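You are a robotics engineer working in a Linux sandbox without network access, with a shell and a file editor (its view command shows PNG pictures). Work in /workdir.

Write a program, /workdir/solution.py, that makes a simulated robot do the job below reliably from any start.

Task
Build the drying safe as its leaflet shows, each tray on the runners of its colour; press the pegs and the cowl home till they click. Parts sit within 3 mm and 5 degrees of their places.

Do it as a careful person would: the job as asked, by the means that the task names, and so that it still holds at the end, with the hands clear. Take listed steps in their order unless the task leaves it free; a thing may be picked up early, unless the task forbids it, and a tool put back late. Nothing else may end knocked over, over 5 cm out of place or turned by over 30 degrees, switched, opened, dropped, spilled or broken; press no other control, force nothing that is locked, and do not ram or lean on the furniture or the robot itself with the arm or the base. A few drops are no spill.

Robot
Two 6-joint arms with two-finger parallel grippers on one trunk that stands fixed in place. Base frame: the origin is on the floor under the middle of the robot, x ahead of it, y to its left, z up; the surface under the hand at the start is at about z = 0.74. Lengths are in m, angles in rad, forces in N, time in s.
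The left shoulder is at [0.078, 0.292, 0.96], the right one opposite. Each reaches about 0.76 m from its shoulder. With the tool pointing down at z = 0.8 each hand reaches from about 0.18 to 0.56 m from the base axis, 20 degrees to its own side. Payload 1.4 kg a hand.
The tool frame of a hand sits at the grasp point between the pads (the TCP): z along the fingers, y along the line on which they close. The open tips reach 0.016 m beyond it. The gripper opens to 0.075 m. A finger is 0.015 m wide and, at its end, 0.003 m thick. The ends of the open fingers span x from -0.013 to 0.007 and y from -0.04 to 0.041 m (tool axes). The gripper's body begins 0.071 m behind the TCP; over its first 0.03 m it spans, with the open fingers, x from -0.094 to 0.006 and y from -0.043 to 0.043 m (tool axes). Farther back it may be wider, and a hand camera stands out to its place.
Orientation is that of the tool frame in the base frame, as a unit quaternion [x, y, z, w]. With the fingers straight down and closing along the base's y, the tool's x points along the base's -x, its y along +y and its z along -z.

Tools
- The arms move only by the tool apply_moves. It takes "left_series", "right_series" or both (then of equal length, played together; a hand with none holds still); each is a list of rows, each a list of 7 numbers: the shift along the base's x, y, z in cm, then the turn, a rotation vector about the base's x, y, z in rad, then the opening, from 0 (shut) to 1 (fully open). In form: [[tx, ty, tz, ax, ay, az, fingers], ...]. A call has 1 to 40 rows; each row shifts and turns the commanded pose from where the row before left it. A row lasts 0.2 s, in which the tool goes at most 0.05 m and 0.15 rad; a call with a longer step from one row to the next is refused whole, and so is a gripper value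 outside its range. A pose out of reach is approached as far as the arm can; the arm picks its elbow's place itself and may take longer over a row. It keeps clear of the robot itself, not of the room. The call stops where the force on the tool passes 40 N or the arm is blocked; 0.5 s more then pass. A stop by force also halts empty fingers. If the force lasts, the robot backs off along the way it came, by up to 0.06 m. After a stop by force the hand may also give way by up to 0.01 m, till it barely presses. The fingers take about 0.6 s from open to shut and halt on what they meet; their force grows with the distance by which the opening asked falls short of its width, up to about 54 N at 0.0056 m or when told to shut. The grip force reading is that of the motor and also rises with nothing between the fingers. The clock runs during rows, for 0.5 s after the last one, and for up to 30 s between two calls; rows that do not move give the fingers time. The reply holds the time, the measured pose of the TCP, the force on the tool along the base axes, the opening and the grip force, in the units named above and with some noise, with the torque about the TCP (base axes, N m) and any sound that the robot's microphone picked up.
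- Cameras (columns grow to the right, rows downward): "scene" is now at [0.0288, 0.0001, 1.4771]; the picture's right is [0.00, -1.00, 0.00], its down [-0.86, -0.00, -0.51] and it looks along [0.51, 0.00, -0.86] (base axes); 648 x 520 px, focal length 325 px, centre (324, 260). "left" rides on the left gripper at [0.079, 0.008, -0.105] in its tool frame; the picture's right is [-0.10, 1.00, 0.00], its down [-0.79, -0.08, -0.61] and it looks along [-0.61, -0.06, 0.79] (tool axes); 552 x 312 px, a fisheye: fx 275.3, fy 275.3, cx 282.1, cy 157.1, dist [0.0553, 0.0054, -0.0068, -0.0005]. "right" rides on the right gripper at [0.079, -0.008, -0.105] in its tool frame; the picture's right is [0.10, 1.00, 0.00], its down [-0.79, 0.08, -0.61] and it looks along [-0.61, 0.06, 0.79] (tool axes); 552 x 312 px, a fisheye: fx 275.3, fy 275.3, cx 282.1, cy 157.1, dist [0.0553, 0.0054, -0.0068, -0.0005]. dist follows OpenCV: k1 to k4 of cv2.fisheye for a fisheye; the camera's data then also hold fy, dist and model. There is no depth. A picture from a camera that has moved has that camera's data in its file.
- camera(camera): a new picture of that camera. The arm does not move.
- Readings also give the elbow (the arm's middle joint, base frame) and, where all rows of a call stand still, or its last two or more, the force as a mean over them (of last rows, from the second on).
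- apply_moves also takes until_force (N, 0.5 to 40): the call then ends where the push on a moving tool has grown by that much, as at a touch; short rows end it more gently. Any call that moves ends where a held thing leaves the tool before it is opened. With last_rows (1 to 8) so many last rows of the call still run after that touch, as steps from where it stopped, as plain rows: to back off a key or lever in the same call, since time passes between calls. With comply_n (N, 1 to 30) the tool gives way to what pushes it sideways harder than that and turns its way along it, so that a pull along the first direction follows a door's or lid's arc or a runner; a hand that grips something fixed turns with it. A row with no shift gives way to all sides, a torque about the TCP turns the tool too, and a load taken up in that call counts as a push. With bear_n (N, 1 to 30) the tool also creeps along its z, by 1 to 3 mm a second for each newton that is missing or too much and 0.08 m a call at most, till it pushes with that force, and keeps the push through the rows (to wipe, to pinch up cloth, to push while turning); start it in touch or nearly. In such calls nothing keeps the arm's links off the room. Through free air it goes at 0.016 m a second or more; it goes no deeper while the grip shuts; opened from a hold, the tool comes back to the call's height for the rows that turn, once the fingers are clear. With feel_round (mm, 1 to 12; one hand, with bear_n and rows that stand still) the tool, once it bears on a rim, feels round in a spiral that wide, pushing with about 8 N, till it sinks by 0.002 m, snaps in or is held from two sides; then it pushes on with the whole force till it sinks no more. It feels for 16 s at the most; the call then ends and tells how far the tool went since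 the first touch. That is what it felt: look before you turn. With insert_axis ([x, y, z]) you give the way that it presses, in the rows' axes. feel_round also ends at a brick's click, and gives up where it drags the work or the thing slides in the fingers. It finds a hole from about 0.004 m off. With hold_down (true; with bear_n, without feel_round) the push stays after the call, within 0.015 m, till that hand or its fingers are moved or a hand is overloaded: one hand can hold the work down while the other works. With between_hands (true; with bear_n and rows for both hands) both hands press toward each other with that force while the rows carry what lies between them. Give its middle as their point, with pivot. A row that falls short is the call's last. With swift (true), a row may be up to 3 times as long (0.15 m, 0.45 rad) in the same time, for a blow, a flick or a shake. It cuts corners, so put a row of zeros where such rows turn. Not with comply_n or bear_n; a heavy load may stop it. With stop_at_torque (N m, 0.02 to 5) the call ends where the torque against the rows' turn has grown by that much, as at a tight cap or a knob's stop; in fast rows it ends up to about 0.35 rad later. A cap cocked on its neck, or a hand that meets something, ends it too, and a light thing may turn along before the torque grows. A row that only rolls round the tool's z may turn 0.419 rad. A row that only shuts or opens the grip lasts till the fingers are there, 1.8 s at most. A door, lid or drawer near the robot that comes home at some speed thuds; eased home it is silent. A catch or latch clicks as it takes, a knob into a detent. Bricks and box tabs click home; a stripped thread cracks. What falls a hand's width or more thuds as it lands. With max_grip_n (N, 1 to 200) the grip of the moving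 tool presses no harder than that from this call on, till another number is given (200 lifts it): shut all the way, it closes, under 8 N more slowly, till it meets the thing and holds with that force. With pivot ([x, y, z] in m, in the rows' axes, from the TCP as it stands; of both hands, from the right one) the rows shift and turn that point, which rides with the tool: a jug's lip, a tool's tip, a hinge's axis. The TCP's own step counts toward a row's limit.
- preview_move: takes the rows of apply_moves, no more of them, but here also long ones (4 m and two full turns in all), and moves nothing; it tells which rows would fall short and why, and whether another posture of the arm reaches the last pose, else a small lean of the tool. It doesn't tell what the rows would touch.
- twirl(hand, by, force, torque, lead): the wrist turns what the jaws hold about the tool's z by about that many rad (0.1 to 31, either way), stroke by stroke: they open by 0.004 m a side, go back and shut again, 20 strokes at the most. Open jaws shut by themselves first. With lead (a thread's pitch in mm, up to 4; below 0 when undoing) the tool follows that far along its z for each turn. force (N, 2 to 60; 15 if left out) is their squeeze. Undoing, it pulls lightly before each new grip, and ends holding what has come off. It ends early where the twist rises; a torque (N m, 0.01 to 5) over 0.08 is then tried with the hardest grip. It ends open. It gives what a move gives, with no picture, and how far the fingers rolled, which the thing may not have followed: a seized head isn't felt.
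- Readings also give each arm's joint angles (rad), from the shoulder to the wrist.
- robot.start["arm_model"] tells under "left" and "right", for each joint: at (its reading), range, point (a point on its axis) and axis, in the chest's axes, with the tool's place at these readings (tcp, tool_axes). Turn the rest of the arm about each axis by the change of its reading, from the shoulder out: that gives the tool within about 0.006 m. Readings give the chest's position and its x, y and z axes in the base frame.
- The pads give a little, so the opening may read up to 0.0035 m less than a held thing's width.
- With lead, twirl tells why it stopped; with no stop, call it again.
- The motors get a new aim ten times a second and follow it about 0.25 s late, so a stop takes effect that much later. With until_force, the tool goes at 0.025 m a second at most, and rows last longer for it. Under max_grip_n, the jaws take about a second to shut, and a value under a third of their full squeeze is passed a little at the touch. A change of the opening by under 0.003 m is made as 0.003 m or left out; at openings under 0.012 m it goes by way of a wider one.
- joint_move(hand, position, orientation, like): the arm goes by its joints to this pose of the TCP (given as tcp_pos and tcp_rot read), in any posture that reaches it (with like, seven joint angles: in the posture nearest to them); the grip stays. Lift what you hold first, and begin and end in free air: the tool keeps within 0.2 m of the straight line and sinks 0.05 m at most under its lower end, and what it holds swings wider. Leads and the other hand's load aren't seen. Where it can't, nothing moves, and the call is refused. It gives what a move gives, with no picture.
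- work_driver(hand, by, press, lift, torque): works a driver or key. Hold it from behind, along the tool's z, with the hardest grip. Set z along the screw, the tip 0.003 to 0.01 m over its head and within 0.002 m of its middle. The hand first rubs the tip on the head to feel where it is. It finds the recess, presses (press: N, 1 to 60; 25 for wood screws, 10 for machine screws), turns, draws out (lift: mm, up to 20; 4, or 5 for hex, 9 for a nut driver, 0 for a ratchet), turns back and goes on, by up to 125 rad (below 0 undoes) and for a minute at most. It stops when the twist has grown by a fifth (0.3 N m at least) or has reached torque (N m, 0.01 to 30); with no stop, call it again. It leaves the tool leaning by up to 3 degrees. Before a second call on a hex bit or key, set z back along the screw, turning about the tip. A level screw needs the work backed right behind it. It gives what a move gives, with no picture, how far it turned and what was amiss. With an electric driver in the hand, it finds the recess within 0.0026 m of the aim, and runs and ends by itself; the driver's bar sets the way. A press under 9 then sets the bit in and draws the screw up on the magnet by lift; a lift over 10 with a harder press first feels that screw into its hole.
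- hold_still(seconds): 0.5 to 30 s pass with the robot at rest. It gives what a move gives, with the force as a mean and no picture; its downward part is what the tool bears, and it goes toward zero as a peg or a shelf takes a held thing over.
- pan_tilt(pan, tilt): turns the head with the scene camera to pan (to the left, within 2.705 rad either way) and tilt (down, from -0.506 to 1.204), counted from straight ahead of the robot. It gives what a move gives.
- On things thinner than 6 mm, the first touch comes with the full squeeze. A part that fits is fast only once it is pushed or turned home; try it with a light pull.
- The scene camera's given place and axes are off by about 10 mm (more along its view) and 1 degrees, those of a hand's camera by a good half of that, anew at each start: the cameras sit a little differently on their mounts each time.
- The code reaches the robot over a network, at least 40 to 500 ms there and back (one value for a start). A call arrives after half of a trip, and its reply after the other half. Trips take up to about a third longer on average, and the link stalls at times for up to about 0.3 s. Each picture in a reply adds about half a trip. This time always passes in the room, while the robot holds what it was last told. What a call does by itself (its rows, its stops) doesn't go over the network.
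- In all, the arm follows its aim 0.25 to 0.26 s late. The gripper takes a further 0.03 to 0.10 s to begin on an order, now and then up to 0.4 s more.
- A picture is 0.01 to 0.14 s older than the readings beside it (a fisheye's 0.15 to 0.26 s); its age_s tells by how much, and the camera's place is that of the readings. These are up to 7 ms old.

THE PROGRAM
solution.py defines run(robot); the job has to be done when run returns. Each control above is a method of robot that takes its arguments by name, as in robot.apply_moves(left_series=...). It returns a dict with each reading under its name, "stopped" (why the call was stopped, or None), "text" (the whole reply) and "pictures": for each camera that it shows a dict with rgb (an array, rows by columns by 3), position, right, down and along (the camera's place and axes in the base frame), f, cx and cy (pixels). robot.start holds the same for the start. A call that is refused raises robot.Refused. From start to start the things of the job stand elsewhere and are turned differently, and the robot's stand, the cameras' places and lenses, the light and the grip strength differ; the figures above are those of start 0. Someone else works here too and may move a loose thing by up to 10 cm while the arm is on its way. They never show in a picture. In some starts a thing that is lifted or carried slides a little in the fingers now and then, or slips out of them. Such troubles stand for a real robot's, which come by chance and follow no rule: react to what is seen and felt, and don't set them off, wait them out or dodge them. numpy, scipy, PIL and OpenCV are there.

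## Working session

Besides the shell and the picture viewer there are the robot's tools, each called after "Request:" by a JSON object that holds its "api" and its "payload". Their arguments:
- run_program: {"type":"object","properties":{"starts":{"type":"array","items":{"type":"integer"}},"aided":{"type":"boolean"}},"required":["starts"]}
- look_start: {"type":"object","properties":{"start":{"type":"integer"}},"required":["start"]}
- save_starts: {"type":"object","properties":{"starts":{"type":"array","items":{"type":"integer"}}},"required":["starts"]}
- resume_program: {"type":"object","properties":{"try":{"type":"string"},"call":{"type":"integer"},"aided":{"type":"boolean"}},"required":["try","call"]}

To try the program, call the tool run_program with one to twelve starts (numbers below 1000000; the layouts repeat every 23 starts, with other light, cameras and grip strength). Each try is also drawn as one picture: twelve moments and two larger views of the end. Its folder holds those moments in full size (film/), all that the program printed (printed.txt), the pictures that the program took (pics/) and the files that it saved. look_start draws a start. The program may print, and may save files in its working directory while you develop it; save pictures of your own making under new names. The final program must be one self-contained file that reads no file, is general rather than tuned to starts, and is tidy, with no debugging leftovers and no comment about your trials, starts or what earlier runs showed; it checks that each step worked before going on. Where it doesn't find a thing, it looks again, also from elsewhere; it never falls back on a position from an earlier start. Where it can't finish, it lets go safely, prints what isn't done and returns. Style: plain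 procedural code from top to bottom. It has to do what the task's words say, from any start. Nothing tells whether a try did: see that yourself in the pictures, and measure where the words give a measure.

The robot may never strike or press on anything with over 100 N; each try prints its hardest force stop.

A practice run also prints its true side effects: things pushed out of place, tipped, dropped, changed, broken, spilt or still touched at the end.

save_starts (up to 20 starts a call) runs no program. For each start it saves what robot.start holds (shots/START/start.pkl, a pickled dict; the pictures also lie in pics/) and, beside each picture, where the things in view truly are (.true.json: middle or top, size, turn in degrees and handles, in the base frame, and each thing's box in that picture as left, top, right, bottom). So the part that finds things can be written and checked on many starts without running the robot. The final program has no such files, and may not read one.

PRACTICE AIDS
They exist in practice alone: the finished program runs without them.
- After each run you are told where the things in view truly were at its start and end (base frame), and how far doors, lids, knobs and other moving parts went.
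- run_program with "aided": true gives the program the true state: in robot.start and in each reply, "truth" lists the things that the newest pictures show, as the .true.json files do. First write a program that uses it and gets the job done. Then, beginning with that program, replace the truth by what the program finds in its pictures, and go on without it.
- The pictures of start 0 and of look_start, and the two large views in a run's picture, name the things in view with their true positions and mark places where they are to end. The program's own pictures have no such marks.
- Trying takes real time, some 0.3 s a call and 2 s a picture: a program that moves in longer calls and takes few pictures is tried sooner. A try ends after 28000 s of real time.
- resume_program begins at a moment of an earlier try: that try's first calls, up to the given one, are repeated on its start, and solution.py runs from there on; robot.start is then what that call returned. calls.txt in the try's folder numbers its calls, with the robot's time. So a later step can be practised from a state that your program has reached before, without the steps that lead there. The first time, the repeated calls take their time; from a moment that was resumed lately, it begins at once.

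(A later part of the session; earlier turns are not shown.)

View /workdir/runs/023_start8/film.png

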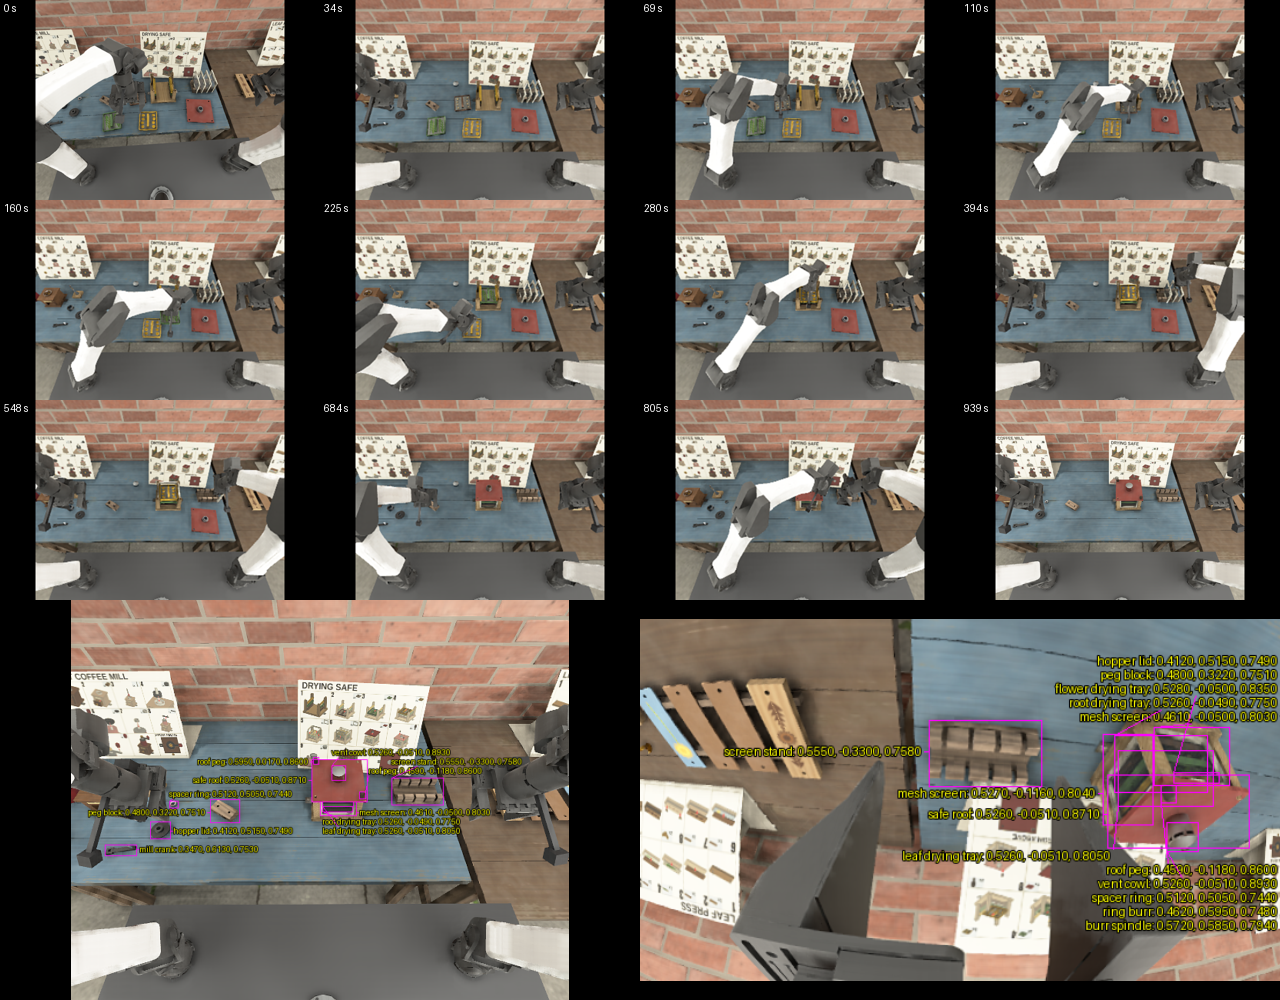

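Request:
{"api": "run_program", "payload": {"starts": [9,11,16,17,19,21,22,23,24,25]}}

```text
start 9: the program ran to its end; ended at 734 s after 450 calls; force stops 0; side effects: none; picture: runs/024_start9/film.png
truly, at the start (base frame, m): mesh screen middle [0.542, -0.268, 0.799], turned 2.0 degrees; mesh screen middle [0.544, -0.304, 0.799], turned 2.0 degrees; mesh screen middle [0.546, -0.34, 0.799], turned 2.0 degrees; mesh screen middle [0.547, -0.376, 0.799], turned 2.0 degrees; root drying tray middle [0.574, 0.107, 0.751], turned -102.0 degrees; leaf drying tray middle [0.379, 0.327, 0.751], turned -73.0 degrees; flower drying tray middle [0.398, 0.093, 0.751], turned -72.0 degrees; safe roof middle [0.358, -0.252, 0.757], turned -88.0 degrees; roof peg middle [0.514, 0.296, 0.76], turned -81.0 degrees; roof peg middle [0.521, 0.248, 0.76], turned -81.0 degrees; vent cowl middle [0.657, 0.273, 0.755], turned -99.0 degrees; hopper lid middle [0.412, 0.515, 0.749], turned -90.0 degrees; mill crank middle [0.347, 0.613, 0.753], turned -82.0 degrees; ring burr middle [0.462, 0.595, 0.748], turned -90.0 degrees; spacer ring middle [0.512, 0.505, 0.744], turned -90.0 degrees; top board middle [0.537, -0.62, 0.76], turned 0.0 degrees
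truly, at the end (base frame, m): mesh screen middle [0.528, -0.116, 0.803], turned 0.0 degrees; mesh screen middle [0.461, -0.05, 0.803], turned 90.0 degrees; root drying tray middle [0.527, -0.049, 0.775], turned -90.0 degrees; leaf drying tray middle [0.527, -0.05, 0.805], turned -90.0 degrees; flower drying tray middle [0.528, -0.05, 0.835], turned -90.0 degrees; safe roof middle [0.527, -0.05, 0.871], turned -90.0 degrees; roof peg middle [0.595, 0.017, 0.86], turned -93.0 degrees; roof peg middle [0.459, -0.118, 0.86], turned -103.0 degrees; vent cowl middle [0.527, -0.05, 0.893], turned -120.0 degrees; hopper lid middle [0.412, 0.515, 0.749], turned -90.0 degrees; peg block middle [0.518, 0.272, 0.751], turned -80.0 degrees; screen stand middle [0.545, -0.322, 0.758], turned -88.0 degrees; spacer ring middle [0.512, 0.505, 0.744], turned -90.0 degrees; mill crank middle [0.347, 0.613, 0.753], turned -82.0 degrees; ring burr middle [0.462, 0.595, 0.748], turned -90.0 degrees; burr spindle middle [0.572, 0.585, 0.794], turned -90.0 degrees
The drying safe is built.

start 11: the program ran to its end; ended at 1028 s after 526 calls; force stops 0; side effects: none; picture: runs/024_start11/film.png
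truly, at the start (base frame, m): mesh screen middle [0.539, -0.251, 0.799], turned 13.0 degrees; mesh screen middle [0.547, -0.286, 0.799], turned 13.0 degrees; mesh screen middle [0.555, -0.321, 0.799], turned 13.0 degrees; mesh screen middle [0.563, -0.356, 0.799], turned 13.0 degrees; root drying tray middle [0.524, 0.152, 0.751], turned -74.0 degrees; leaf drying tray middle [0.355, 0.321, 0.751], turned -91.0 degrees; flower drying tray middle [0.349, 0.079, 0.751], turned -91.0 degrees; safe roof middle [0.347, -0.232, 0.757], turned -91.0 degrees; roof peg middle [0.501, 0.312, 0.76], turned -88.0 degrees; roof peg middle [0.503, 0.264, 0.76], turned -88.0 degrees; vent cowl middle [0.582, 0.303, 0.755], turned -112.0 degrees; hopper lid middle [0.412, 0.515, 0.749], turned -90.0 degrees; mill crank middle [0.347, 0.613, 0.753], turned -82.0 degrees; ring burr middle [0.462, 0.595, 0.748], turned -90.0 degrees; spacer ring middle [0.512, 0.505, 0.744], turned -90.0 degrees; top board middle [0.537, -0.62, 0.76], turned 0.0 degrees
truly, at the end (base frame, m): mesh screen middle [0.527, -0.116, 0.803], turned 0.0 degrees; mesh screen middle [0.461, -0.05, 0.804], turned 90.0 degrees; root drying tray middle [0.528, -0.051, 0.775], turned -90.0 degrees; leaf drying tray middle [0.527, -0.049, 0.805], turned -90.0 degrees; flower drying tray middle [0.528, -0.051, 0.835], turned -90.0 degrees; safe roof middle [0.528, -0.05, 0.871], turned -90.0 degrees; roof peg middle [0.46, -0.118, 0.86], turned -118.0 degrees; roof peg middle [0.595, 0.017, 0.86], turned -95.0 degrees; vent cowl middle [0.528, -0.05, 0.893], turned -132.0 degrees; hopper lid middle [0.412, 0.515, 0.749], turned -90.0 degrees; peg block middle [0.501, 0.287, 0.751], turned -88.0 degrees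; screen stand middle [0.551, -0.304, 0.758], turned -77.0 degrees; spacer ring middle [0.512, 0.505, 0.744], turned -90.0 degrees; mill crank middle [0.347, 0.613, 0.753], turned -82.0 degrees; ring burr middle [0.462, 0.595, 0.748], turned -90.0 degrees; burr spindle middle [0.572, 0.585, 0.794], turned -90.0 degrees
The drying safe is built.

start 16: the program ran to its end; ended at 878 s after 447 calls; force stops 0; side effects: none; picture: runs/024_start16/film.png
truly, at the start (base frame, m): mesh screen middle [0.58, -0.257, 0.799], turned -3.0 degrees; mesh screen middle [0.578, -0.293, 0.799], turned -3.0 degrees; mesh screen middle [0.576, -0.329, 0.799], turned -3.0 degrees; mesh screen middle [0.574, -0.365, 0.799], turned -3.0 degrees; root drying tray middle [0.518, 0.154, 0.751], turned -87.0 degrees; leaf drying tray middle [0.358, 0.327, 0.751], turned -106.0 degrees; flower drying tray middle [0.338, 0.065, 0.751], turned -98.0 degrees; safe roof middle [0.401, -0.27, 0.757], turned -90.0 degrees; roof peg middle [0.466, 0.313, 0.76], turned -86.0 degrees; roof peg middle [0.47, 0.266, 0.76], turned -86.0 degrees; vent cowl middle [0.569, 0.296, 0.755], turned -111.0 degrees; hopper lid middle [0.412, 0.515, 0.749], turned -90.0 degrees; mill crank middle [0.347, 0.613, 0.753], turned -82.0 degrees; ring burr middle [0.462, 0.595, 0.748], turned -90.0 degrees; spacer ring middle [0.512, 0.505, 0.744], turned -90.0 degrees; peg block middle [0.468, 0.289, 0.751], turned -86.0 degrees
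truly, at the end (base frame, m): mesh screen middle [0.527, -0.116, 0.803], turned 0.0 degrees; mesh screen middle [0.461, -0.05, 0.803], turned 90.0 degrees; root drying tray middle [0.527, -0.05, 0.775], turned -90.0 degrees; leaf drying tray middle [0.526, -0.049, 0.805], turned -90.0 degrees; flower drying tray middle [0.528, -0.051, 0.835], turned -90.0 degrees; safe roof middle [0.527, -0.051, 0.871], turned -90.0 degrees; roof peg middle [0.459, -0.118, 0.86], turned -119.0 degrees; roof peg middle [0.595, 0.017, 0.86], turned -95.0 degrees; vent cowl middle [0.527, -0.051, 0.893], turned -134.0 degrees; peg block middle [0.468, 0.29, 0.751], turned -85.0 degrees; hopper lid middle [0.412, 0.515, 0.749], turned -90.0 degrees; spacer ring middle [0.512, 0.505, 0.744], turned -90.0 degrees; mill crank middle [0.347, 0.613, 0.753], turned -82.0 degrees; screen stand middle [0.577, -0.311, 0.758], turned -93.0 degrees; ring burr middle [0.462, 0.595, 0.748], turned -90.0 degrees; burr spindle middle [0.572, 0.585, 0.794], turned -90.0 degrees
The drying safe is built.

start 17: the program ran to its end; ended at 808 s after 472 calls; force stops 1, the hardest at 40 N; side effects: none; picture: runs/024_start17/film.png
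truly, at the start (base frame, m): mesh screen middle [0.532, -0.238, 0.799], turned 1.0 degrees; mesh screen middle [0.532, -0.274, 0.799], turned 1.0 degrees; mesh screen middle [0.533, -0.31, 0.799], turned 1.0 degrees; mesh screen middle [0.534, -0.346, 0.799], turned 1.0 degrees; root drying tray middle [0.519, 0.15, 0.751], turned -106.0 degrees; leaf drying tray middle [0.365, 0.299, 0.751], turned -102.0 degrees; flower drying tray middle [0.357, 0.026, 0.751], turned -106.0 degrees; safe roof middle [0.359, -0.199, 0.757], turned -82.0 degrees; roof peg middle [0.489, 0.345, 0.76], turned -74.0 degrees; roof peg middle [0.503, 0.299, 0.76], turned -74.0 degrees; vent cowl middle [0.64, 0.248, 0.755], turned -72.0 degrees; hopper lid middle [0.412, 0.515, 0.749], turned -90.0 degrees; mill crank middle [0.347, 0.613, 0.753], turned -82.0 degrees; ring burr middle [0.462, 0.595, 0.748], turned -90.0 degrees; spacer ring middle [0.512, 0.505, 0.744], turned -90.0 degrees; screen stand middle [0.533, -0.292, 0.758], turned -89.0 degrees
truly, at the end (base frame, m): mesh screen middle [0.527, -0.116, 0.803], turned 0.0 degrees; mesh screen middle [0.461, -0.05, 0.803], turned 90.0 degrees; root drying tray middle [0.527, -0.05, 0.775], turned -90.0 degrees; leaf drying tray middle [0.526, -0.05, 0.805], turned -90.0 degrees; flower drying tray middle [0.528, -0.049, 0.835], turned -90.0 degrees; safe roof middle [0.528, -0.051, 0.871], turned -90.0 degrees; roof peg middle [0.594, 0.017, 0.86], turned -94.0 degrees; roof peg middle [0.46, -0.118, 0.86], turned -102.0 degrees; vent cowl middle [0.528, -0.051, 0.893], turned -107.0 degrees; hopper lid middle [0.412, 0.515, 0.749], turned -90.0 degrees; peg block middle [0.495, 0.32, 0.751], turned -74.0 degrees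; screen stand middle [0.533, -0.293, 0.758], turned -89.0 degrees; spacer ring middle [0.512, 0.505, 0.744], turned -90.0 degrees; mill crank middle [0.347, 0.613, 0.753], turned -82.0 degrees; ring burr middle [0.462, 0.595, 0.748], turned -90.0 degrees; burr spindle middle [0.572, 0.585, 0.794], turned -90.0 degrees
The drying safe is built.

start 19: the program ran to its end; ended at 825 s after 441 calls; force stops 0; side effects: none; picture: runs/024_start19/film.png
truly, at the start (base frame, m): mesh screen middle [0.575, -0.211, 0.799], turned -14.0 degrees; mesh screen middle [0.566, -0.246, 0.799], turned -14.0 degrees; mesh screen middle [0.558, -0.281, 0.799], turned -14.0 degrees; mesh screen middle [0.549, -0.316, 0.799], turned -14.0 degrees; root drying tray middle [0.518, 0.144, 0.751], turned -69.0 degrees; leaf drying tray middle [0.352, 0.295, 0.751], turned -96.0 degrees; flower drying tray middle [0.362, 0.143, 0.751], turned -86.0 degrees; safe roof middle [0.357, -0.269, 0.757], turned -83.0 degrees; roof peg middle [0.462, 0.306, 0.76], turned -68.0 degrees; roof peg middle [0.481, 0.261, 0.76], turned -68.0 degrees; vent cowl middle [0.586, 0.295, 0.755], turned -61.0 degrees; hopper lid middle [0.412, 0.515, 0.749], turned -90.0 degrees; mill crank middle [0.346, 0.613, 0.753], turned -82.0 degrees; ring burr middle [0.462, 0.595, 0.748], turned -90.0 degrees; spacer ring middle [0.512, 0.505, 0.744], turned -90.0 degrees; peg block middle [0.472, 0.284, 0.751], turned -68.0 degrees
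truly, at the end (base frame, m): mesh screen middle [0.527, -0.116, 0.804], turned 0.0 degrees; mesh screen middle [0.461, -0.05, 0.803], turned 90.0 degrees; root drying tray middle [0.526, -0.05, 0.775], turned -90.0 degrees; leaf drying tray middle [0.527, -0.05, 0.805], turned -90.0 degrees; flower drying tray middle [0.528, -0.05, 0.835], turned -90.0 degrees; safe roof middle [0.527, -0.05, 0.871], turned -90.0 degrees; roof peg middle [0.595, 0.017, 0.86], turned -90.0 degrees; roof peg middle [0.46, -0.117, 0.86], turned -90.0 degrees; vent cowl middle [0.527, -0.05, 0.893], turned -100.0 degrees; peg block middle [0.472, 0.284, 0.751], turned -67.0 degrees; hopper lid middle [0.412, 0.515, 0.749], turned -90.0 degrees; spacer ring middle [0.512, 0.505, 0.744], turned -90.0 degrees; mill crank middle [0.346, 0.613, 0.753], turned -82.0 degrees; screen stand middle [0.562, -0.264, 0.758], turned -104.0 degrees; ring burr middle [0.462, 0.595, 0.748], turned -90.0 degrees; burr spindle middle [0.572, 0.585, 0.794], turned -90.0 degrees
The drying safe is built.

start 21: the program ran to its end; ended at 780 s after 440 calls; force stops 0; side effects: none; picture: runs/024_start21/film.png
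truly, at the start (base frame, m): mesh screen middle [0.545, -0.262, 0.799], turned 11.0 degrees; mesh screen middle [0.553, -0.297, 0.799], turned 11.0 degrees; mesh screen middle [0.56, -0.332, 0.799], turned 11.0 degrees; mesh screen middle [0.567, -0.368, 0.799], turned 11.0 degrees; root drying tray middle [0.513, 0.129, 0.751], turned -75.0 degrees; leaf drying tray middle [0.377, 0.277, 0.751], turned -90.0 degrees; flower drying tray middle [0.351, 0.123, 0.751], turned -78.0 degrees; safe roof middle [0.356, -0.254, 0.757], turned -95.0 degrees; roof peg middle [0.52, 0.326, 0.76], turned -99.0 degrees; roof peg middle [0.512, 0.278, 0.76], turned -99.0 degrees; vent cowl middle [0.622, 0.215, 0.755], turned -97.0 degrees; hopper lid middle [0.412, 0.515, 0.749], turned -90.0 degrees; mill crank middle [0.347, 0.613, 0.753], turned -82.0 degrees; ring burr middle [0.462, 0.595, 0.748], turned -90.0 degrees; spacer ring middle [0.512, 0.505, 0.744], turned -90.0 degrees; peg block middle [0.516, 0.302, 0.751], turned -99.0 degrees
truly, at the end (base frame, m): mesh screen middle [0.528, -0.116, 0.803], turned 0.0 degrees; mesh screen middle [0.461, -0.051, 0.803], turned 90.0 degrees; root drying tray middle [0.526, -0.05, 0.775], turned -91.0 degrees; leaf drying tray middle [0.527, -0.049, 0.805], turned -90.0 degrees; flower drying tray middle [0.528, -0.05, 0.835], turned -90.0 degrees; safe roof middle [0.527, -0.05, 0.871], turned -90.0 degrees; roof peg middle [0.46, -0.118, 0.86], turned -132.0 degrees; roof peg middle [0.595, 0.017, 0.86], turned -119.0 degrees; vent cowl middle [0.527, -0.05, 0.893], turned -110.0 degrees; hopper lid middle [0.412, 0.515, 0.749], turned -90.0 degrees; peg block middle [0.516, 0.302, 0.751], turned -99.0 degrees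; spacer ring middle [0.512, 0.505, 0.744], turned -90.0 degrees; mill crank middle [0.347, 0.613, 0.753], turned -82.0 degrees; screen stand middle [0.556, -0.315, 0.758], turned -79.0 degrees; ring burr middle [0.462, 0.595, 0.748], turned -90.0 degrees; burr spindle middle [0.572, 0.585, 0.794], turned -90.0 degrees
The drying safe is built.

start 22: the program ran to its end; ended at 779 s after 447 calls; force stops 0; side effects: none; picture: runs/024_start22/film.png
truly, at the start (base frame, m): mesh screen middle [0.55, -0.256, 0.799], turned -6.0 degrees; mesh screen middle [0.547, -0.292, 0.799], turned -6.0 degrees; mesh screen middle [0.543, -0.327, 0.799], turned -6.0 degrees; mesh screen middle [0.539, -0.363, 0.799], turned -6.0 degrees; root drying tray middle [0.511, 0.142, 0.751], turned -89.0 degrees; leaf drying tray middle [0.332, 0.263, 0.751], turned -85.0 degrees; flower drying tray middle [0.344, 0.09, 0.751], turned -80.0 degrees; safe roof middle [0.362, -0.247, 0.757], turned -88.0 degrees; roof peg middle [0.478, 0.34, 0.76], turned -98.0 degrees; roof peg middle [0.472, 0.292, 0.76], turned -98.0 degrees; vent cowl middle [0.572, 0.298, 0.755], turned -94.0 degrees; hopper lid middle [0.412, 0.515, 0.749], turned -90.0 degrees; mill crank middle [0.347, 0.613, 0.753], turned -82.0 degrees; ring burr middle [0.462, 0.595, 0.748], turned -90.0 degrees; spacer ring middle [0.512, 0.505, 0.744], turned -90.0 degrees; peg block middle [0.475, 0.316, 0.751], turned -98.0 degrees
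truly, at the end (base frame, m): mesh screen middle [0.527, -0.117, 0.804], turned 0.0 degrees; mesh screen middle [0.461, -0.05, 0.804], turned 90.0 degrees; root drying tray middle [0.526, -0.051, 0.775], turned -90.0 degrees; leaf drying tray middle [0.526, -0.05, 0.805], turned -90.0 degrees; flower drying tray middle [0.528, -0.05, 0.835], turned -90.0 degrees; safe roof middle [0.526, -0.05, 0.871], turned -90.0 degrees; roof peg middle [0.46, -0.118, 0.86], turned -131.0 degrees; roof peg middle [0.595, 0.017, 0.86], turned -120.0 degrees; vent cowl middle [0.526, -0.05, 0.893], turned -115.0 degrees; peg block middle [0.475, 0.316, 0.751], turned -98.0 degrees; hopper lid middle [0.412, 0.515, 0.749], turned -90.0 degrees; screen stand middle [0.545, -0.31, 0.758], turned -96.0 degrees; mill crank middle [0.347, 0.613, 0.753], turned -82.0 degrees; spacer ring middle [0.512, 0.505, 0.744], turned -90.0 degrees; ring burr middle [0.462, 0.595, 0.748], turned -90.0 degrees; burr spindle middle [0.572, 0.585, 0.794], turned -90.0 degrees
The drying safe is built.

start 23: the program ran to its end; ended at 781 s after 488 calls; force stops 0; side effects: none; picture: runs/024_start23/film.png
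truly, at the start (base frame, m): mesh screen middle [0.538, -0.227, 0.799], turned 17.0 degrees; mesh screen middle [0.549, -0.261, 0.799], turned 17.0 degrees; mesh screen middle [0.56, -0.296, 0.799], turned 17.0 degrees; mesh screen middle [0.57, -0.33, 0.799], turned 17.0 degrees; root drying tray middle [0.577, 0.158, 0.751], turned -80.0 degrees; leaf drying tray middle [0.353, 0.312, 0.751], turned -113.0 degrees; flower drying tray middle [0.37, 0.026, 0.751], turned -120.0 degrees; safe roof middle [0.357, -0.304, 0.757], turned -91.0 degrees; roof peg middle [0.494, 0.338, 0.76], turned -111.0 degrees; roof peg middle [0.477, 0.294, 0.76], turned -111.0 degrees; vent cowl middle [0.648, 0.286, 0.755], turned -84.0 degrees; hopper lid middle [0.412, 0.515, 0.749], turned -90.0 degrees; mill crank middle [0.347, 0.613, 0.753], turned -82.0 degrees; ring burr middle [0.462, 0.595, 0.748], turned -90.0 degrees; spacer ring middle [0.512, 0.505, 0.744], turned -90.0 degrees; peg block middle [0.485, 0.316, 0.751], turned -111.0 degrees
truly, at the end (base frame, m): mesh screen middle [0.527, -0.116, 0.803], turned 0.0 degrees; mesh screen middle [0.461, -0.05, 0.803], turned 90.0 degrees; root drying tray middle [0.528, -0.051, 0.775], turned -90.0 degrees; leaf drying tray middle [0.526, -0.05, 0.805], turned -90.0 degrees; flower drying tray middle [0.528, -0.05, 0.835], turned -90.0 degrees; safe roof middle [0.527, -0.05, 0.871], turned -90.0 degrees; roof peg middle [0.46, -0.118, 0.86], turned -133.0 degrees; roof peg middle [0.595, 0.017, 0.86], turned -124.0 degrees; vent cowl middle [0.527, -0.05, 0.893], turned -124.0 degrees; hopper lid middle [0.412, 0.515, 0.749], turned -90.0 degrees; peg block middle [0.486, 0.316, 0.751], turned -110.0 degrees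; mill crank middle [0.347, 0.613, 0.753], turned -82.0 degrees; screen stand middle [0.554, -0.279, 0.758], turned -73.0 degrees; spacer ring middle [0.512, 0.505, 0.744], turned -90.0 degrees; ring burr middle [0.462, 0.595, 0.748], turned -90.0 degrees; burr spindle middle [0.572, 0.585, 0.794], turned -90.0 degrees
The drying safe is built.

start 24: the program ran to its end; ended at 951 s after 501 calls; force stops 0; side effects: none; picture: runs/024_start24/film.png
truly, at the start (base frame, m): mesh screen middle [0.538, -0.241, 0.799], turned 1.0 degrees; mesh screen middle [0.539, -0.277, 0.799], turned 1.0 degrees; mesh screen middle [0.539, -0.313, 0.799], turned 1.0 degrees; mesh screen middle [0.54, -0.349, 0.799], turned 1.0 degrees; root drying tray middle [0.639, 0.161, 0.751], turned -96.0 degrees; leaf drying tray middle [0.349, 0.318, 0.751], turned -115.0 degrees; flower drying tray middle [0.38, 0.163, 0.751], turned -78.0 degrees; safe roof middle [0.359, -0.252, 0.757], turned -91.0 degrees; roof peg middle [0.478, 0.344, 0.76], turned -79.0 degrees; roof peg middle [0.487, 0.297, 0.76], turned -79.0 degrees; vent cowl middle [0.673, 0.28, 0.755], turned -82.0 degrees; hopper lid middle [0.412, 0.515, 0.749], turned -90.0 degrees; mill crank middle [0.347, 0.613, 0.753], turned -82.0 degrees; ring burr middle [0.462, 0.595, 0.748], turned -90.0 degrees; spacer ring middle [0.512, 0.505, 0.744], turned -90.0 degrees; peg block middle [0.483, 0.321, 0.751], turned -79.0 degrees
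truly, at the end (base frame, m): mesh screen middle [0.528, -0.116, 0.803], turned 0.0 degrees; mesh screen middle [0.461, -0.051, 0.803], turned 90.0 degrees; root drying tray middle [0.526, -0.05, 0.775], turned -90.0 degrees; leaf drying tray middle [0.527, -0.05, 0.805], turned -90.0 degrees; flower drying tray middle [0.528, -0.05, 0.835], turned -90.0 degrees; safe roof middle [0.527, -0.051, 0.871], turned -90.0 degrees; roof peg middle [0.594, 0.017, 0.86], turned -93.0 degrees; roof peg middle [0.46, -0.118, 0.86], turned -104.0 degrees; vent cowl middle [0.527, -0.051, 0.893], turned -100.0 degrees; hopper lid middle [0.412, 0.515, 0.749], turned -90.0 degrees; peg block middle [0.483, 0.319, 0.751], turned -79.0 degrees; screen stand middle [0.539, -0.295, 0.758], turned -89.0 degrees; spacer ring middle [0.512, 0.505, 0.744], turned -90.0 degrees; mill crank middle [0.347, 0.613, 0.753], turned -82.0 degrees; ring burr middle [0.462, 0.595, 0.748], turned -90.0 degrees; burr spindle middle [0.572, 0.585, 0.794], turned -90.0 degrees
The drying safe is built.

start 25: the program ran to its end; ended at 955 s after 508 calls; force stops 0; side effects: none; picture: runs/024_start25/film.png
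truly, at the start (base frame, m): mesh screen middle [0.53, -0.216, 0.799], turned 16.0 degrees; mesh screen middle [0.54, -0.251, 0.799], turned 16.0 degrees; mesh screen middle [0.55, -0.285, 0.799], turned 16.0 degrees; mesh screen middle [0.56, -0.32, 0.799], turned 16.0 degrees; root drying tray middle [0.518, 0.147, 0.751], turned -93.0 degrees; leaf drying tray middle [0.326, 0.3, 0.751], turned -94.0 degrees; flower drying tray middle [0.349, 0.096, 0.751], turned -97.0 degrees; safe roof middle [0.377, -0.258, 0.757], turned -90.0 degrees; roof peg middle [0.495, 0.352, 0.76], turned -122.0 degrees; roof peg middle [0.47, 0.311, 0.76], turned -122.0 degrees; vent cowl middle [0.689, 0.18, 0.755], turned -64.0 degrees; peg block middle [0.482, 0.331, 0.751], turned -122.0 degrees; top board middle [0.537, -0.62, 0.76], turned 0.0 degrees; screen stand middle [0.545, -0.268, 0.758], turned -74.0 degrees; corrugated card middle [0.537, -0.706, 0.756], turned 0.0 degrees
truly, at the end (base frame, m): mesh screen middle [0.527, -0.116, 0.803], turned 0.0 degrees; mesh screen middle [0.461, -0.05, 0.804], turned 90.0 degrees; root drying tray middle [0.526, -0.051, 0.775], turned -90.0 degrees; leaf drying tray middle [0.525, -0.05, 0.805], turned -90.0 degrees; flower drying tray middle [0.528, -0.049, 0.835], turned -90.0 degrees; safe roof middle [0.527, -0.049, 0.871], turned -90.0 degrees; roof peg middle [0.46, -0.118, 0.86], turned -160.0 degrees; roof peg middle [0.594, 0.017, 0.86], turned -142.0 degrees; vent cowl middle [0.527, -0.049, 0.893], turned -70.0 degrees; peg block middle [0.482, 0.331, 0.751], turned -123.0 degrees; hopper lid middle [0.412, 0.515, 0.749], turned -90.0 degrees; spacer ring middle [0.512, 0.505, 0.744], turned -90.0 degrees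; mill crank middle [0.347, 0.613, 0.753], turned -82.0 degrees; screen stand middle [0.545, -0.268, 0.758], turned -74.0 degrees; ring burr middle [0.462, 0.595, 0.748], turned -90.0 degrees; burr spindle middle [0.572, 0.585, 0.794], turned -90.0 degrees
The drying safe is built.
```

```bash
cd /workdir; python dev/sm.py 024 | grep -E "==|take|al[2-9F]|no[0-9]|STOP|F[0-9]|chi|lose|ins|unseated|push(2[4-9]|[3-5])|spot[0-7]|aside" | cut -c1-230
```

```text
== 024_start11
root tray     26+52  p32/32 take2 STOP1 travF1 lose1 ins2 ['heard: thud, stopped in row 25 (left hand): the held thing l'] [ 1.2 -0.3 23.7 -0.3 0. -0.3]
leaf tray     78+79  p40/32 take2 al2 ins2 unseated1 chi62 [-1.9 0.9 54.9 0.6 0.3 0.7]
roof         353+38  p30 STOP1 travF1 ['"right hand out of reach, approached as far as the arm can: '] [ 0.7 0.4 114.4 -0.3 0.1 -0. ]
front peg    442+35  p42 push24 [-67.8 -68. -12.3 0.6 -0.3 -27.8]
cowl         477+49  p42 push33 ['heard: snap, stopped in row 8 (left hand): the arm was block'] [ 0. -0.1 24.4 -0.1 0.3 -22.1]
== 024_start16
front peg    375+32  p42 push24 [-67.3 -67.2 -12.5 0.2 -0.3 -29.3]
cowl         407+40  p42 push24 [ -0.2 -0. 24.5 -0.1 0.3 -23.5]
== 024_start17
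right screen 168+46  p35 chi63 [ -0.3 -66.3 14.6 -0.9 0.2 -0.3]
back screen  214+31  p75 no1 [66.5 0.4 13.8 -0.2 -0. 89.8]
front screen 245+47  p35 chi74 [-65.6 -0.3 14.1 -0.2 -0.2 90.2]
roof         292+46  p30/30 take2 STOP1 travF1 lose1 ins2 ['stopped in row 7 (right hand): the held thing left the tool;'] [ 0.5 0.7 114.3 -0.1 0.1 -0.1]
back peg     338+46  p42 push24 [ 67.1 67.3 -12.2 -0.5 -0.5 -16.6]
cowl         431+41  p42 push24 [ -0.4 0. 24.6 -0.1 0.3 -42.1]
== 024_start19
back screen  215+33  p79 no1 [66.4 0.4 14. -0.3 -0.2 89.9]
back peg     324+34  p42 push24 [ 67.5 67.6 -11.9 -0. 0. -17.2]
front peg    358+45  p42 al2 push16 [-67. -67.7 -12.7 0.3 0.2 -28.1]
== 024_start21
back screen  214+37  p83 no1 [66.2 -0.1 14.2 -0. -0.3 90.4]
== 024_start22
leaf tray     63+41  p32 chi68 [-1.6 -0.8 54.3 -0.1 -0.2 -0.4]
back screen  214+48  p79 no2 [66.3 0.2 14. -0.1 0.1 89.8]
== 024_start23
right screen 178+49  p35 al2 [ -0.4 -66.4 14.1 -0.3 -0.1 0.2]
back screen  227+53  p79 al2 alF1 [66.5 0.3 13.9 0.1 -0.1 90. ]
roof         327+35  p30 chi67 [ 0.6 0.6 114.5 -0. 0.1 0.1]
== 024_start24
leaf tray     69+44  p32 chi652 [ 0.2 0.2 53.9 -0.2 -0. -0.2]
back peg     389+41  p42 push24 [ 67.2 67.5 -12. -0.3 -0.3 -17.2]
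cowl         462+39  p42 push27 [ -0. -0. 24.5 0.1 -0.1 -22.5]
== 024_start25
leaf tray     65+53  p32/32 take2 STOP1 travF1 chi61 ['"left hand out of reach, approached as far as the arm can: r'] [-2.5 -0.1 54.2 -0.1 0.2 -0.4]
flower tray  118+44  p40/40 take2 chi922 [-0.4 0.8 84.3 -0.1 0.1 0.1]
front screen 281+59  p35 al2 alF1 [-65.8 -0.3 14.3 -0.6 -0.3 89.7]
cowl         457+51  p42 chi93 push20 [ -0.2 0. 24.6 0. -0. -22.6]
== 024_start9
root tray     26+52  p32/32 take2 STOP1 travF1 lose1 ins2 ['stopped in row 4 (left hand): the held thing left the tool; '] [-0.3 0.9 24. -0. 0.3 -0.5]
leaf tray     78+41  p40 chi618 [-1.1 1. 55.9 1.2 0. -0. ]
back peg     346+34  p42 push24 [ 67.5 67.7 -12. 0. -0. -17.3]
cowl         413+37  p42 push24 [ -0.2 0.1 24.7 0.2 0.1 -22.7]
```

```bash
cd /workdir; cat dev/lg.sh; dev/lg.sh 024_start11 30 62 | cut -c1-260; echo; dev/lg.sh 024_start17 298 318 | cut -c1-260
```

```text
#!/bin/bash
# lg.sh run from to [regex]   : log lines of calls from..to
awk -v a=$2 -v b=$3 '{split(substr($1,2),p,"|"); if(p[1]>=a&&p[1]<=b) print}' /workdir/runs/$1/log.txt | grep -E "${4:-.}" | sed -E 's/ +/ /g; s/\[ /[/g; s/\. / /g; s/\.\]/]/g; s/\|[0-9]+\]/]/; s/ sd \[[^]]*\]$//' | cut -c1-150
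[30] move l [518 147 811] by [50.1 -0.7 -7.6] err [5.8 -1.1 2.9 -0.6 -0.7 -0.2] F [-1.6 0.6 0.1] op27.9
[31] see l root tray OK q0.72 chi1 [-0.5 0.7 -0.6 0.1 0.1 0.2]
[32] move l [517 147 787] by [-6.2 1.3 -26.5] err [-1.2 0.8 -0.6 -0.1 -0.1 -0.1] F [0 0.6 1 ] op27.9
[33] see l root tray OK q0.68 chi4 [-0.2 0.5 -0.2 -0.2 0 -0.2]
[34] move l [517 147 765] by [0.8 -0.4 -21.7] err [0.6 0.1 -1.7 0 0.1 0.1] F [-0.4 0.6 0.1] op27.9
[35] move l [517 147 765] by [-0.6 -0.1 1.7] err [0.1 -0.1 -1 0.1 0.2 -0.2] F [0.3 0 -0.8] op27.9
[36] see l root tray OK q0.67 chi2 [0.1 0.3 0.7 -0.1 -0 -0.1]
[37] move l [517 147 766] by [-0 0.4 1.6] err [0.4 0.2 -1.5 0.2 0.1 0.2] F [0.6 -0.5 -0.2] op27.9
[38] move l [517 147 766] by [-0.4 -0.3 1.5] err [1 0.3 1 0 -0.3 -0 ] F [1.1 -0.6 0 ] op27.9
[39] move l [517 147 766] by [-1 -0.3 -1 ] err [-0.3 -1.3 0.7 0.1 -0 -0.1] F [-0.3 1 0.3] op27.9
[40] move l [517 147 766] by [0.3 1.2 -0.7] err [0.2 0.4 0.4 0.1 -0 0.1] F [0.1 0.9 0.5] op27.9
[40] grasp left root tray
[40] set_grip left 0
[42] move l [518 147 802] by [0 0.2 36 ] err [-2.5 1.3 -2.8 0.2 0.5 0.1] F [-0.4 0.7 -0.8] op11.2
[43] see l root tray OK q0.66 chi0 [0.6 0.1 -0.4 0.1 0.1 -0.2]
[43] =grasp True
[43] =take True
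[43] slide_in
[44] TEXT ['heard: thud', 'stopped in row 25 (left hand): the held thing left the tool; the commanded pose is now the measured one']
[44] move l STOPPED [361 -55 821] by [-153.9 -204 22.2] err [0.2 0.9 3.2 -0 -0.2 0.1] F [-0.4 1.4 1.1] op0.0
[44] travel FAILED
[44] =slide_in False
[44] lose left root tray
[44] set_grip left 0.028
[46] move l [362 -54 861] by [0.1 0.3 36 ] err [-0.2 0.7 0.1 -0 0.1 -0 ] F [1.8 -1.8 -0.4] op27.9
[46] find root tray
[47] move l [329 -22 823] by [-32.6 31.2 -38.1] err [-0.1 -1.6 -0.1 0.3 -0.2 0.4] F [0.5 -1.1 -0.3] op27.9
[48] see l root tray OK q0.68 chi1 [-1.3 1.7 0.6 -0.2 -0 0.7]
[48] =find True
[48] plan left root tray (array([-8., 0., 25]), 'pitch', 32, 'yaw', 0)
[48] take left root tray
[48] set_grip left 0.028
[49] move l [359 -53 812] by [30.2 -28.9 -11 ] err [-0.8 2 0.2 0.1 0.2 -0.1] F [-0.2 0.7 0.1] op27.9
[50] see l root tray OK q0.70 chi2 [-1.5 -0.5 0.1 -0.1 0.2 -0.2]
[51] move l [358 -53 789] by [-0.5 -2.7 -23.2] err [1.2 0.2 1.4 -0.1 -0 0.2] F [-0.7 0.8 0.8] op27.9
[52] see l root tray OK q0.70 chi1 [-0.1 -0 0.2 -0.2 -0 -0 ]
[53] move l [357 -54 767] by [-1.2 -0.3 -23.2] err [-0.4 -0.3 0.7 0 0 0.1] F [-0.3 0.1 1.3] op27.9
[54] see l root tray OK q0.70 chi1 [-0.4 -0.2 0 -0.1 -0.1 -0.1]
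[55] move l [357 -54 767] by [0.2 0.1 -0.7] err [0.6 -0.6 0.2 -0.1 -0 0.1] F [-0.4 0.9 0.4] op27.9
[55] grasp left root tray
[55] set_grip left 0
[57] move l [359 -53 803] by [0.1 0.4 35.9] err [-1.7 0.7 -4.1 0.4 0.6 -0.1] F [-1 0.8 -0.2] op11.2
[58] see l root tray OK q0.65 chi0 [0.7 0.1 0.1 0.1 0.1 -0.1]
[58] =grasp True
[58] =take True
[58] slide_in
[59] move l [361 -56 821] by [4 -3.4 22.1] err [-2 -1.3 -2.7 0.6 0.3 -0.1] F [-0.4 0.3 -0.7] op11.2
[60] see l frame OK q0.53 chi6 [2.1 2.3 1 0.1 -0.1 0.4]
[60] see l root tray OK q0.64 chi0 [0.2 -0 -0.1 0 -0 0 ]
[60] =observe True root tray [-160.6 -2.4 50.3 0.5 2.9 -0.3]
[61] move l [363 -55 801] by [3.5 2.4 -16.6] err [-0.2 1.4 -0.2 -0.1 0.3 -0.1] F [1 -0.6 -1.1] op11.2
[62] see l frame OK q0.56 chi4 [0.2 0.2 -0.8 -0.3 0.5 0.4]
[62] see l root tray OK q0.64 chi0 [0 0 -0 0 -0 0]
[62] =observe True root tray [-157.4 1.6 33.7 -0 2.6 -0.2]
[62] align

[298] see r roof OK q0.73 chi1 [0.1 0.3 0.1 0.1 0 0.2]
[299] move r [352 -198 795] by [-0.1 -0.3 -22.4] err [0 0.1 -0.6 0.1 0 -0.2] F [0.2 0.3 1.4] op61.6
[300] see r roof OK q0.70 chi0 [-0.1 -0.1 -0.2 0 0 0 ]
[301] move r [352 -198 773] by [-0.4 -0.3 -21.8] err [0.5 -0.2 -0.1 0 -0.1 0.1] F [0.8 0.3 1.4] op61.6
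[302] see r roof OK q0.71 chi0 [0.1 0.2 0.2 0 -0.1 0 ]
[303] move r [352 -198 773] by [-0.4 0.4 0.3] err [0.6 -0.1 -0.1 -0.1 -0.1 -0.1] F [-0.5 -0.4 -0.5] op61.6
[303] grasp right roof
[303] set_grip right 0
[305] move r [352 -197 809] by [0.4 0.1 36.2] err [-4.2 -2.6 -2.7 -0.3 0.8 -0.1] F [0.4 -0.3 -1.7] op34.4
[306] see r roof OK q0.72 chi0 [0.2 0.1 0.3 -0.1 0 0.1]
[306] =grasp True
[306] =take True
[306] lower_in
[307] TEXT ['stopped in row 7 (right hand): the held thing left the tool; the commanded pose is now the measured one']
[307] move r STOPPED [520 -45 916] by [171.5 155 109.8] err [-171.8 -156.4 -17.9 -1.3 0.5 7.6] F [0.4 0.4 -1.4] op0.0
[307] travel FAILED
[307] =lower_in False
[307] lose right roof
[307] set_grip right 0.062
[309] move r [348 -201 934] by [0.3 0 36.1] err [0 1 2.1 -0 -0.3 0.2] F [-0.4 -0.3 -0.8] op61.6
[309] find roof
[310] move r [279 -215 846] by [-68.8 -14.8 -89.9] err [3.2 0.2 0.7 0.1 0.1 -0.2] F [0.2 -0.4 1.1] op61.6
[311] see r roof OK q0.76 chi0 [-3.9 1.5 -0 -0.1 0 0.7]
[311] =find True
[311] plan right roof (array([-6.8, -1.8, 27.5]), 'pitch', 30, 'yaw', 15)
[311] take right roof
[311] set_grip right 0.062
[312] move r [343 -201 818] by [60.2 14.3 -28.5] err [-0.8 0.8 -0.3 0.1 0.2 0.2] F [-1.1 -0.3 0.4] op61.6
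[313] see r roof OK q0.73 chi2 [0.1 -1.2 -0.1 -0 0 -0.2]
[314] move r [343 -202 795] by [0.9 -2 -22.9] err [-1.2 -0.9 -1.2 -0.2 0.1 -0.1] F [-0.1 0.5 0.8] op61.6
[315] see r roof OK q0.70 chi1 [0.3 -0.3 0.1 0 -0 -0 ]
[316] move r [343 -202 773] by [1.2 0.8 -20.8] err [-0.3 -0.5 0.8 0.2 -0.1 -0.1] F [-0.3 0.4 0.9] op61.6
[317] see r roof OK q0.69 chi0 [-0.1 -0.1 0 0 -0 0 ]
[318] move r [343 -202 773] by [0.2 0.6 -0.8] err [-0.4 -1.4 0.7 0.1 0.1 -0.2] F [-0.8 -0.1 -0.3] op61.6
```

```bash
cd /workdir; dev/lg.sh 024_start9 33 50 | cut -c1-300; echo; grep -n -i -E "force|stopped" runs/024_start17/calls.txt | head; grep TEXT runs/024_start*/log.txt | grep -v "'heard: snap'\]" | cut -c1-420
```

```text
[33] see l root tray OK q0.62 chi26 [0.2 2.3 -0.1 -0.1 -0.1 0.2]
[34] move l [567 104 772] by [0.6 0.8 -21.6] err [0.8 0 -0.5 0.1 -0 0.2] F [0.2 -0.1 0.2] op28.3
[35] see l root tray OK q0.62 chi1 [0 0.3 0.1 -0 -0.1 -0 ]
[36] move l [567 104 772] by [-0.8 0.2 0.6] err [0.7 0.3 -0.7 0.1 -0.1 0.1] F [1.7 -0.5 0.1] op28.3
[36] grasp left root tray
[36] set_grip left 0
[38] move l [567 105 807] by [-0.2 0.3 36.2] err [-1.6 1.1 -2.8 0.2 0.6 0 ] F [-0.6 -0.2 -0.3] op11.2
[39] see l root tray OK q0.64 chi0 [-0.1 0.2 0.5 0 0 -0.2]
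[39] =grasp True
[39] =take True
[39] slide_in
[40] TEXT ['stopped in row 4 (left hand): the held thing left the tool; the commanded pose is now the measured one']
[40] move l STOPPED [359 -63 824] by [-206.5 -168.5 19.5] err [206.9 170 41.7 1.8 -3.1 -11.4] F [1.8 -1.1 -0.9] op0.0
[40] travel FAILED
[40] =slide_in False
[40] lose left root tray
[40] set_grip left 0.028
[42] move l [566 107 901] by [-0.3 0.4 36.1] err [-0.1 0.4 -0.6 0.1 0.1 -0 ] F [-0.8 -0.3 -0.8] op28.1
[42] find root tray
[43] move l [525 116 828] by [-40.6 8.2 -73 ] err [-0.4 -0.5 -0.4 -0.1 -0.2 0.2] F [1.6 -0.3 0 ] op28.1
[44] see l root tray OK q0.65 chi0 [-2.2 -0.8 0.2 -0.2 0 -0.6]
[44] =find True
[44] plan left root tray (array([-8., 0., 25]), 'pitch', 32, 'yaw', 0)
[44] take left root tray
[44] set_grip left 0.028
[45] move l [564 107 818] by [39.5 -8.4 -9.6] err [0.4 0.2 1 -0 -0.2 -0.2] F [-1 1.4 1 ] op28.1
[46] see l root tray OK q0.69 chi3 [-0.5 0.1 -0.3 0.4 0.1 0.2]
[47] move l [564 107 794] by [-0.6 -0.6 -24.4] err [-1.8 0.2 -2 -0.1 0.2 -0 ] F [-0.6 -0.3 0.6] op28.1
[48] move l [564 107 794] by [1.8 -0.2 2.1] err [1.1 0.4 -0.1 0 -0 0.1] F [-0.7 0.4 -0.9] op28.1
[49] see l root tray OK q0.64 chi3 [-0.3 -0.6 -0.2 0.1 -0.1 -0.1]
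[50] move l [563 106 772] by [-1.4 -1.2 -22.1] err [0.2 0.2 0.8 -0.1 -0.2 0.1] F [-0.5 -0.4 0.3] op28.1

runs/024_start11/log.txt:[44|87]    TEXT ['heard: thud', 'stopped in row 25 (left hand): the held thing left the tool; the commanded pose is now the measured one']
runs/024_start11/log.txt:[354|674]    TEXT ["right hand out of reach, approached as far as the arm can: row 19 (row 19: the arm would meet the robot's body; short by 0.011 m and 0.0 rad)"]
runs/024_start11/log.txt:[522|1017]  TEXT ['heard: snap', 'stopped in row 8 (left hand): the arm was blocked; the commanded pose is now the measured one']
runs/024_start17/log.txt:[307|506]    TEXT ['stopped in row 7 (right hand): the held thing left the tool; the commanded pose is now the measured one']
runs/024_start17/log.txt:[428|720]  TEXT ['heard: snap', 'stopped in row 11 (left hand): the force on the tool passed its limit at 40 N (the readings are from after the stop); the commanded pose is now the measured one']
runs/024_start25/log.txt:[80|149]    TEXT ["left hand out of reach, approached as far as the arm can: row 8 (row 8: the arm would meet the robot's body; short by 0.014 m and 0.017 rad)"]
runs/024_start9/log.txt:[40|63]    TEXT ['stopped in row 4 (left hand): the held thing left the tool; the commanded pose is now the measured one']
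```

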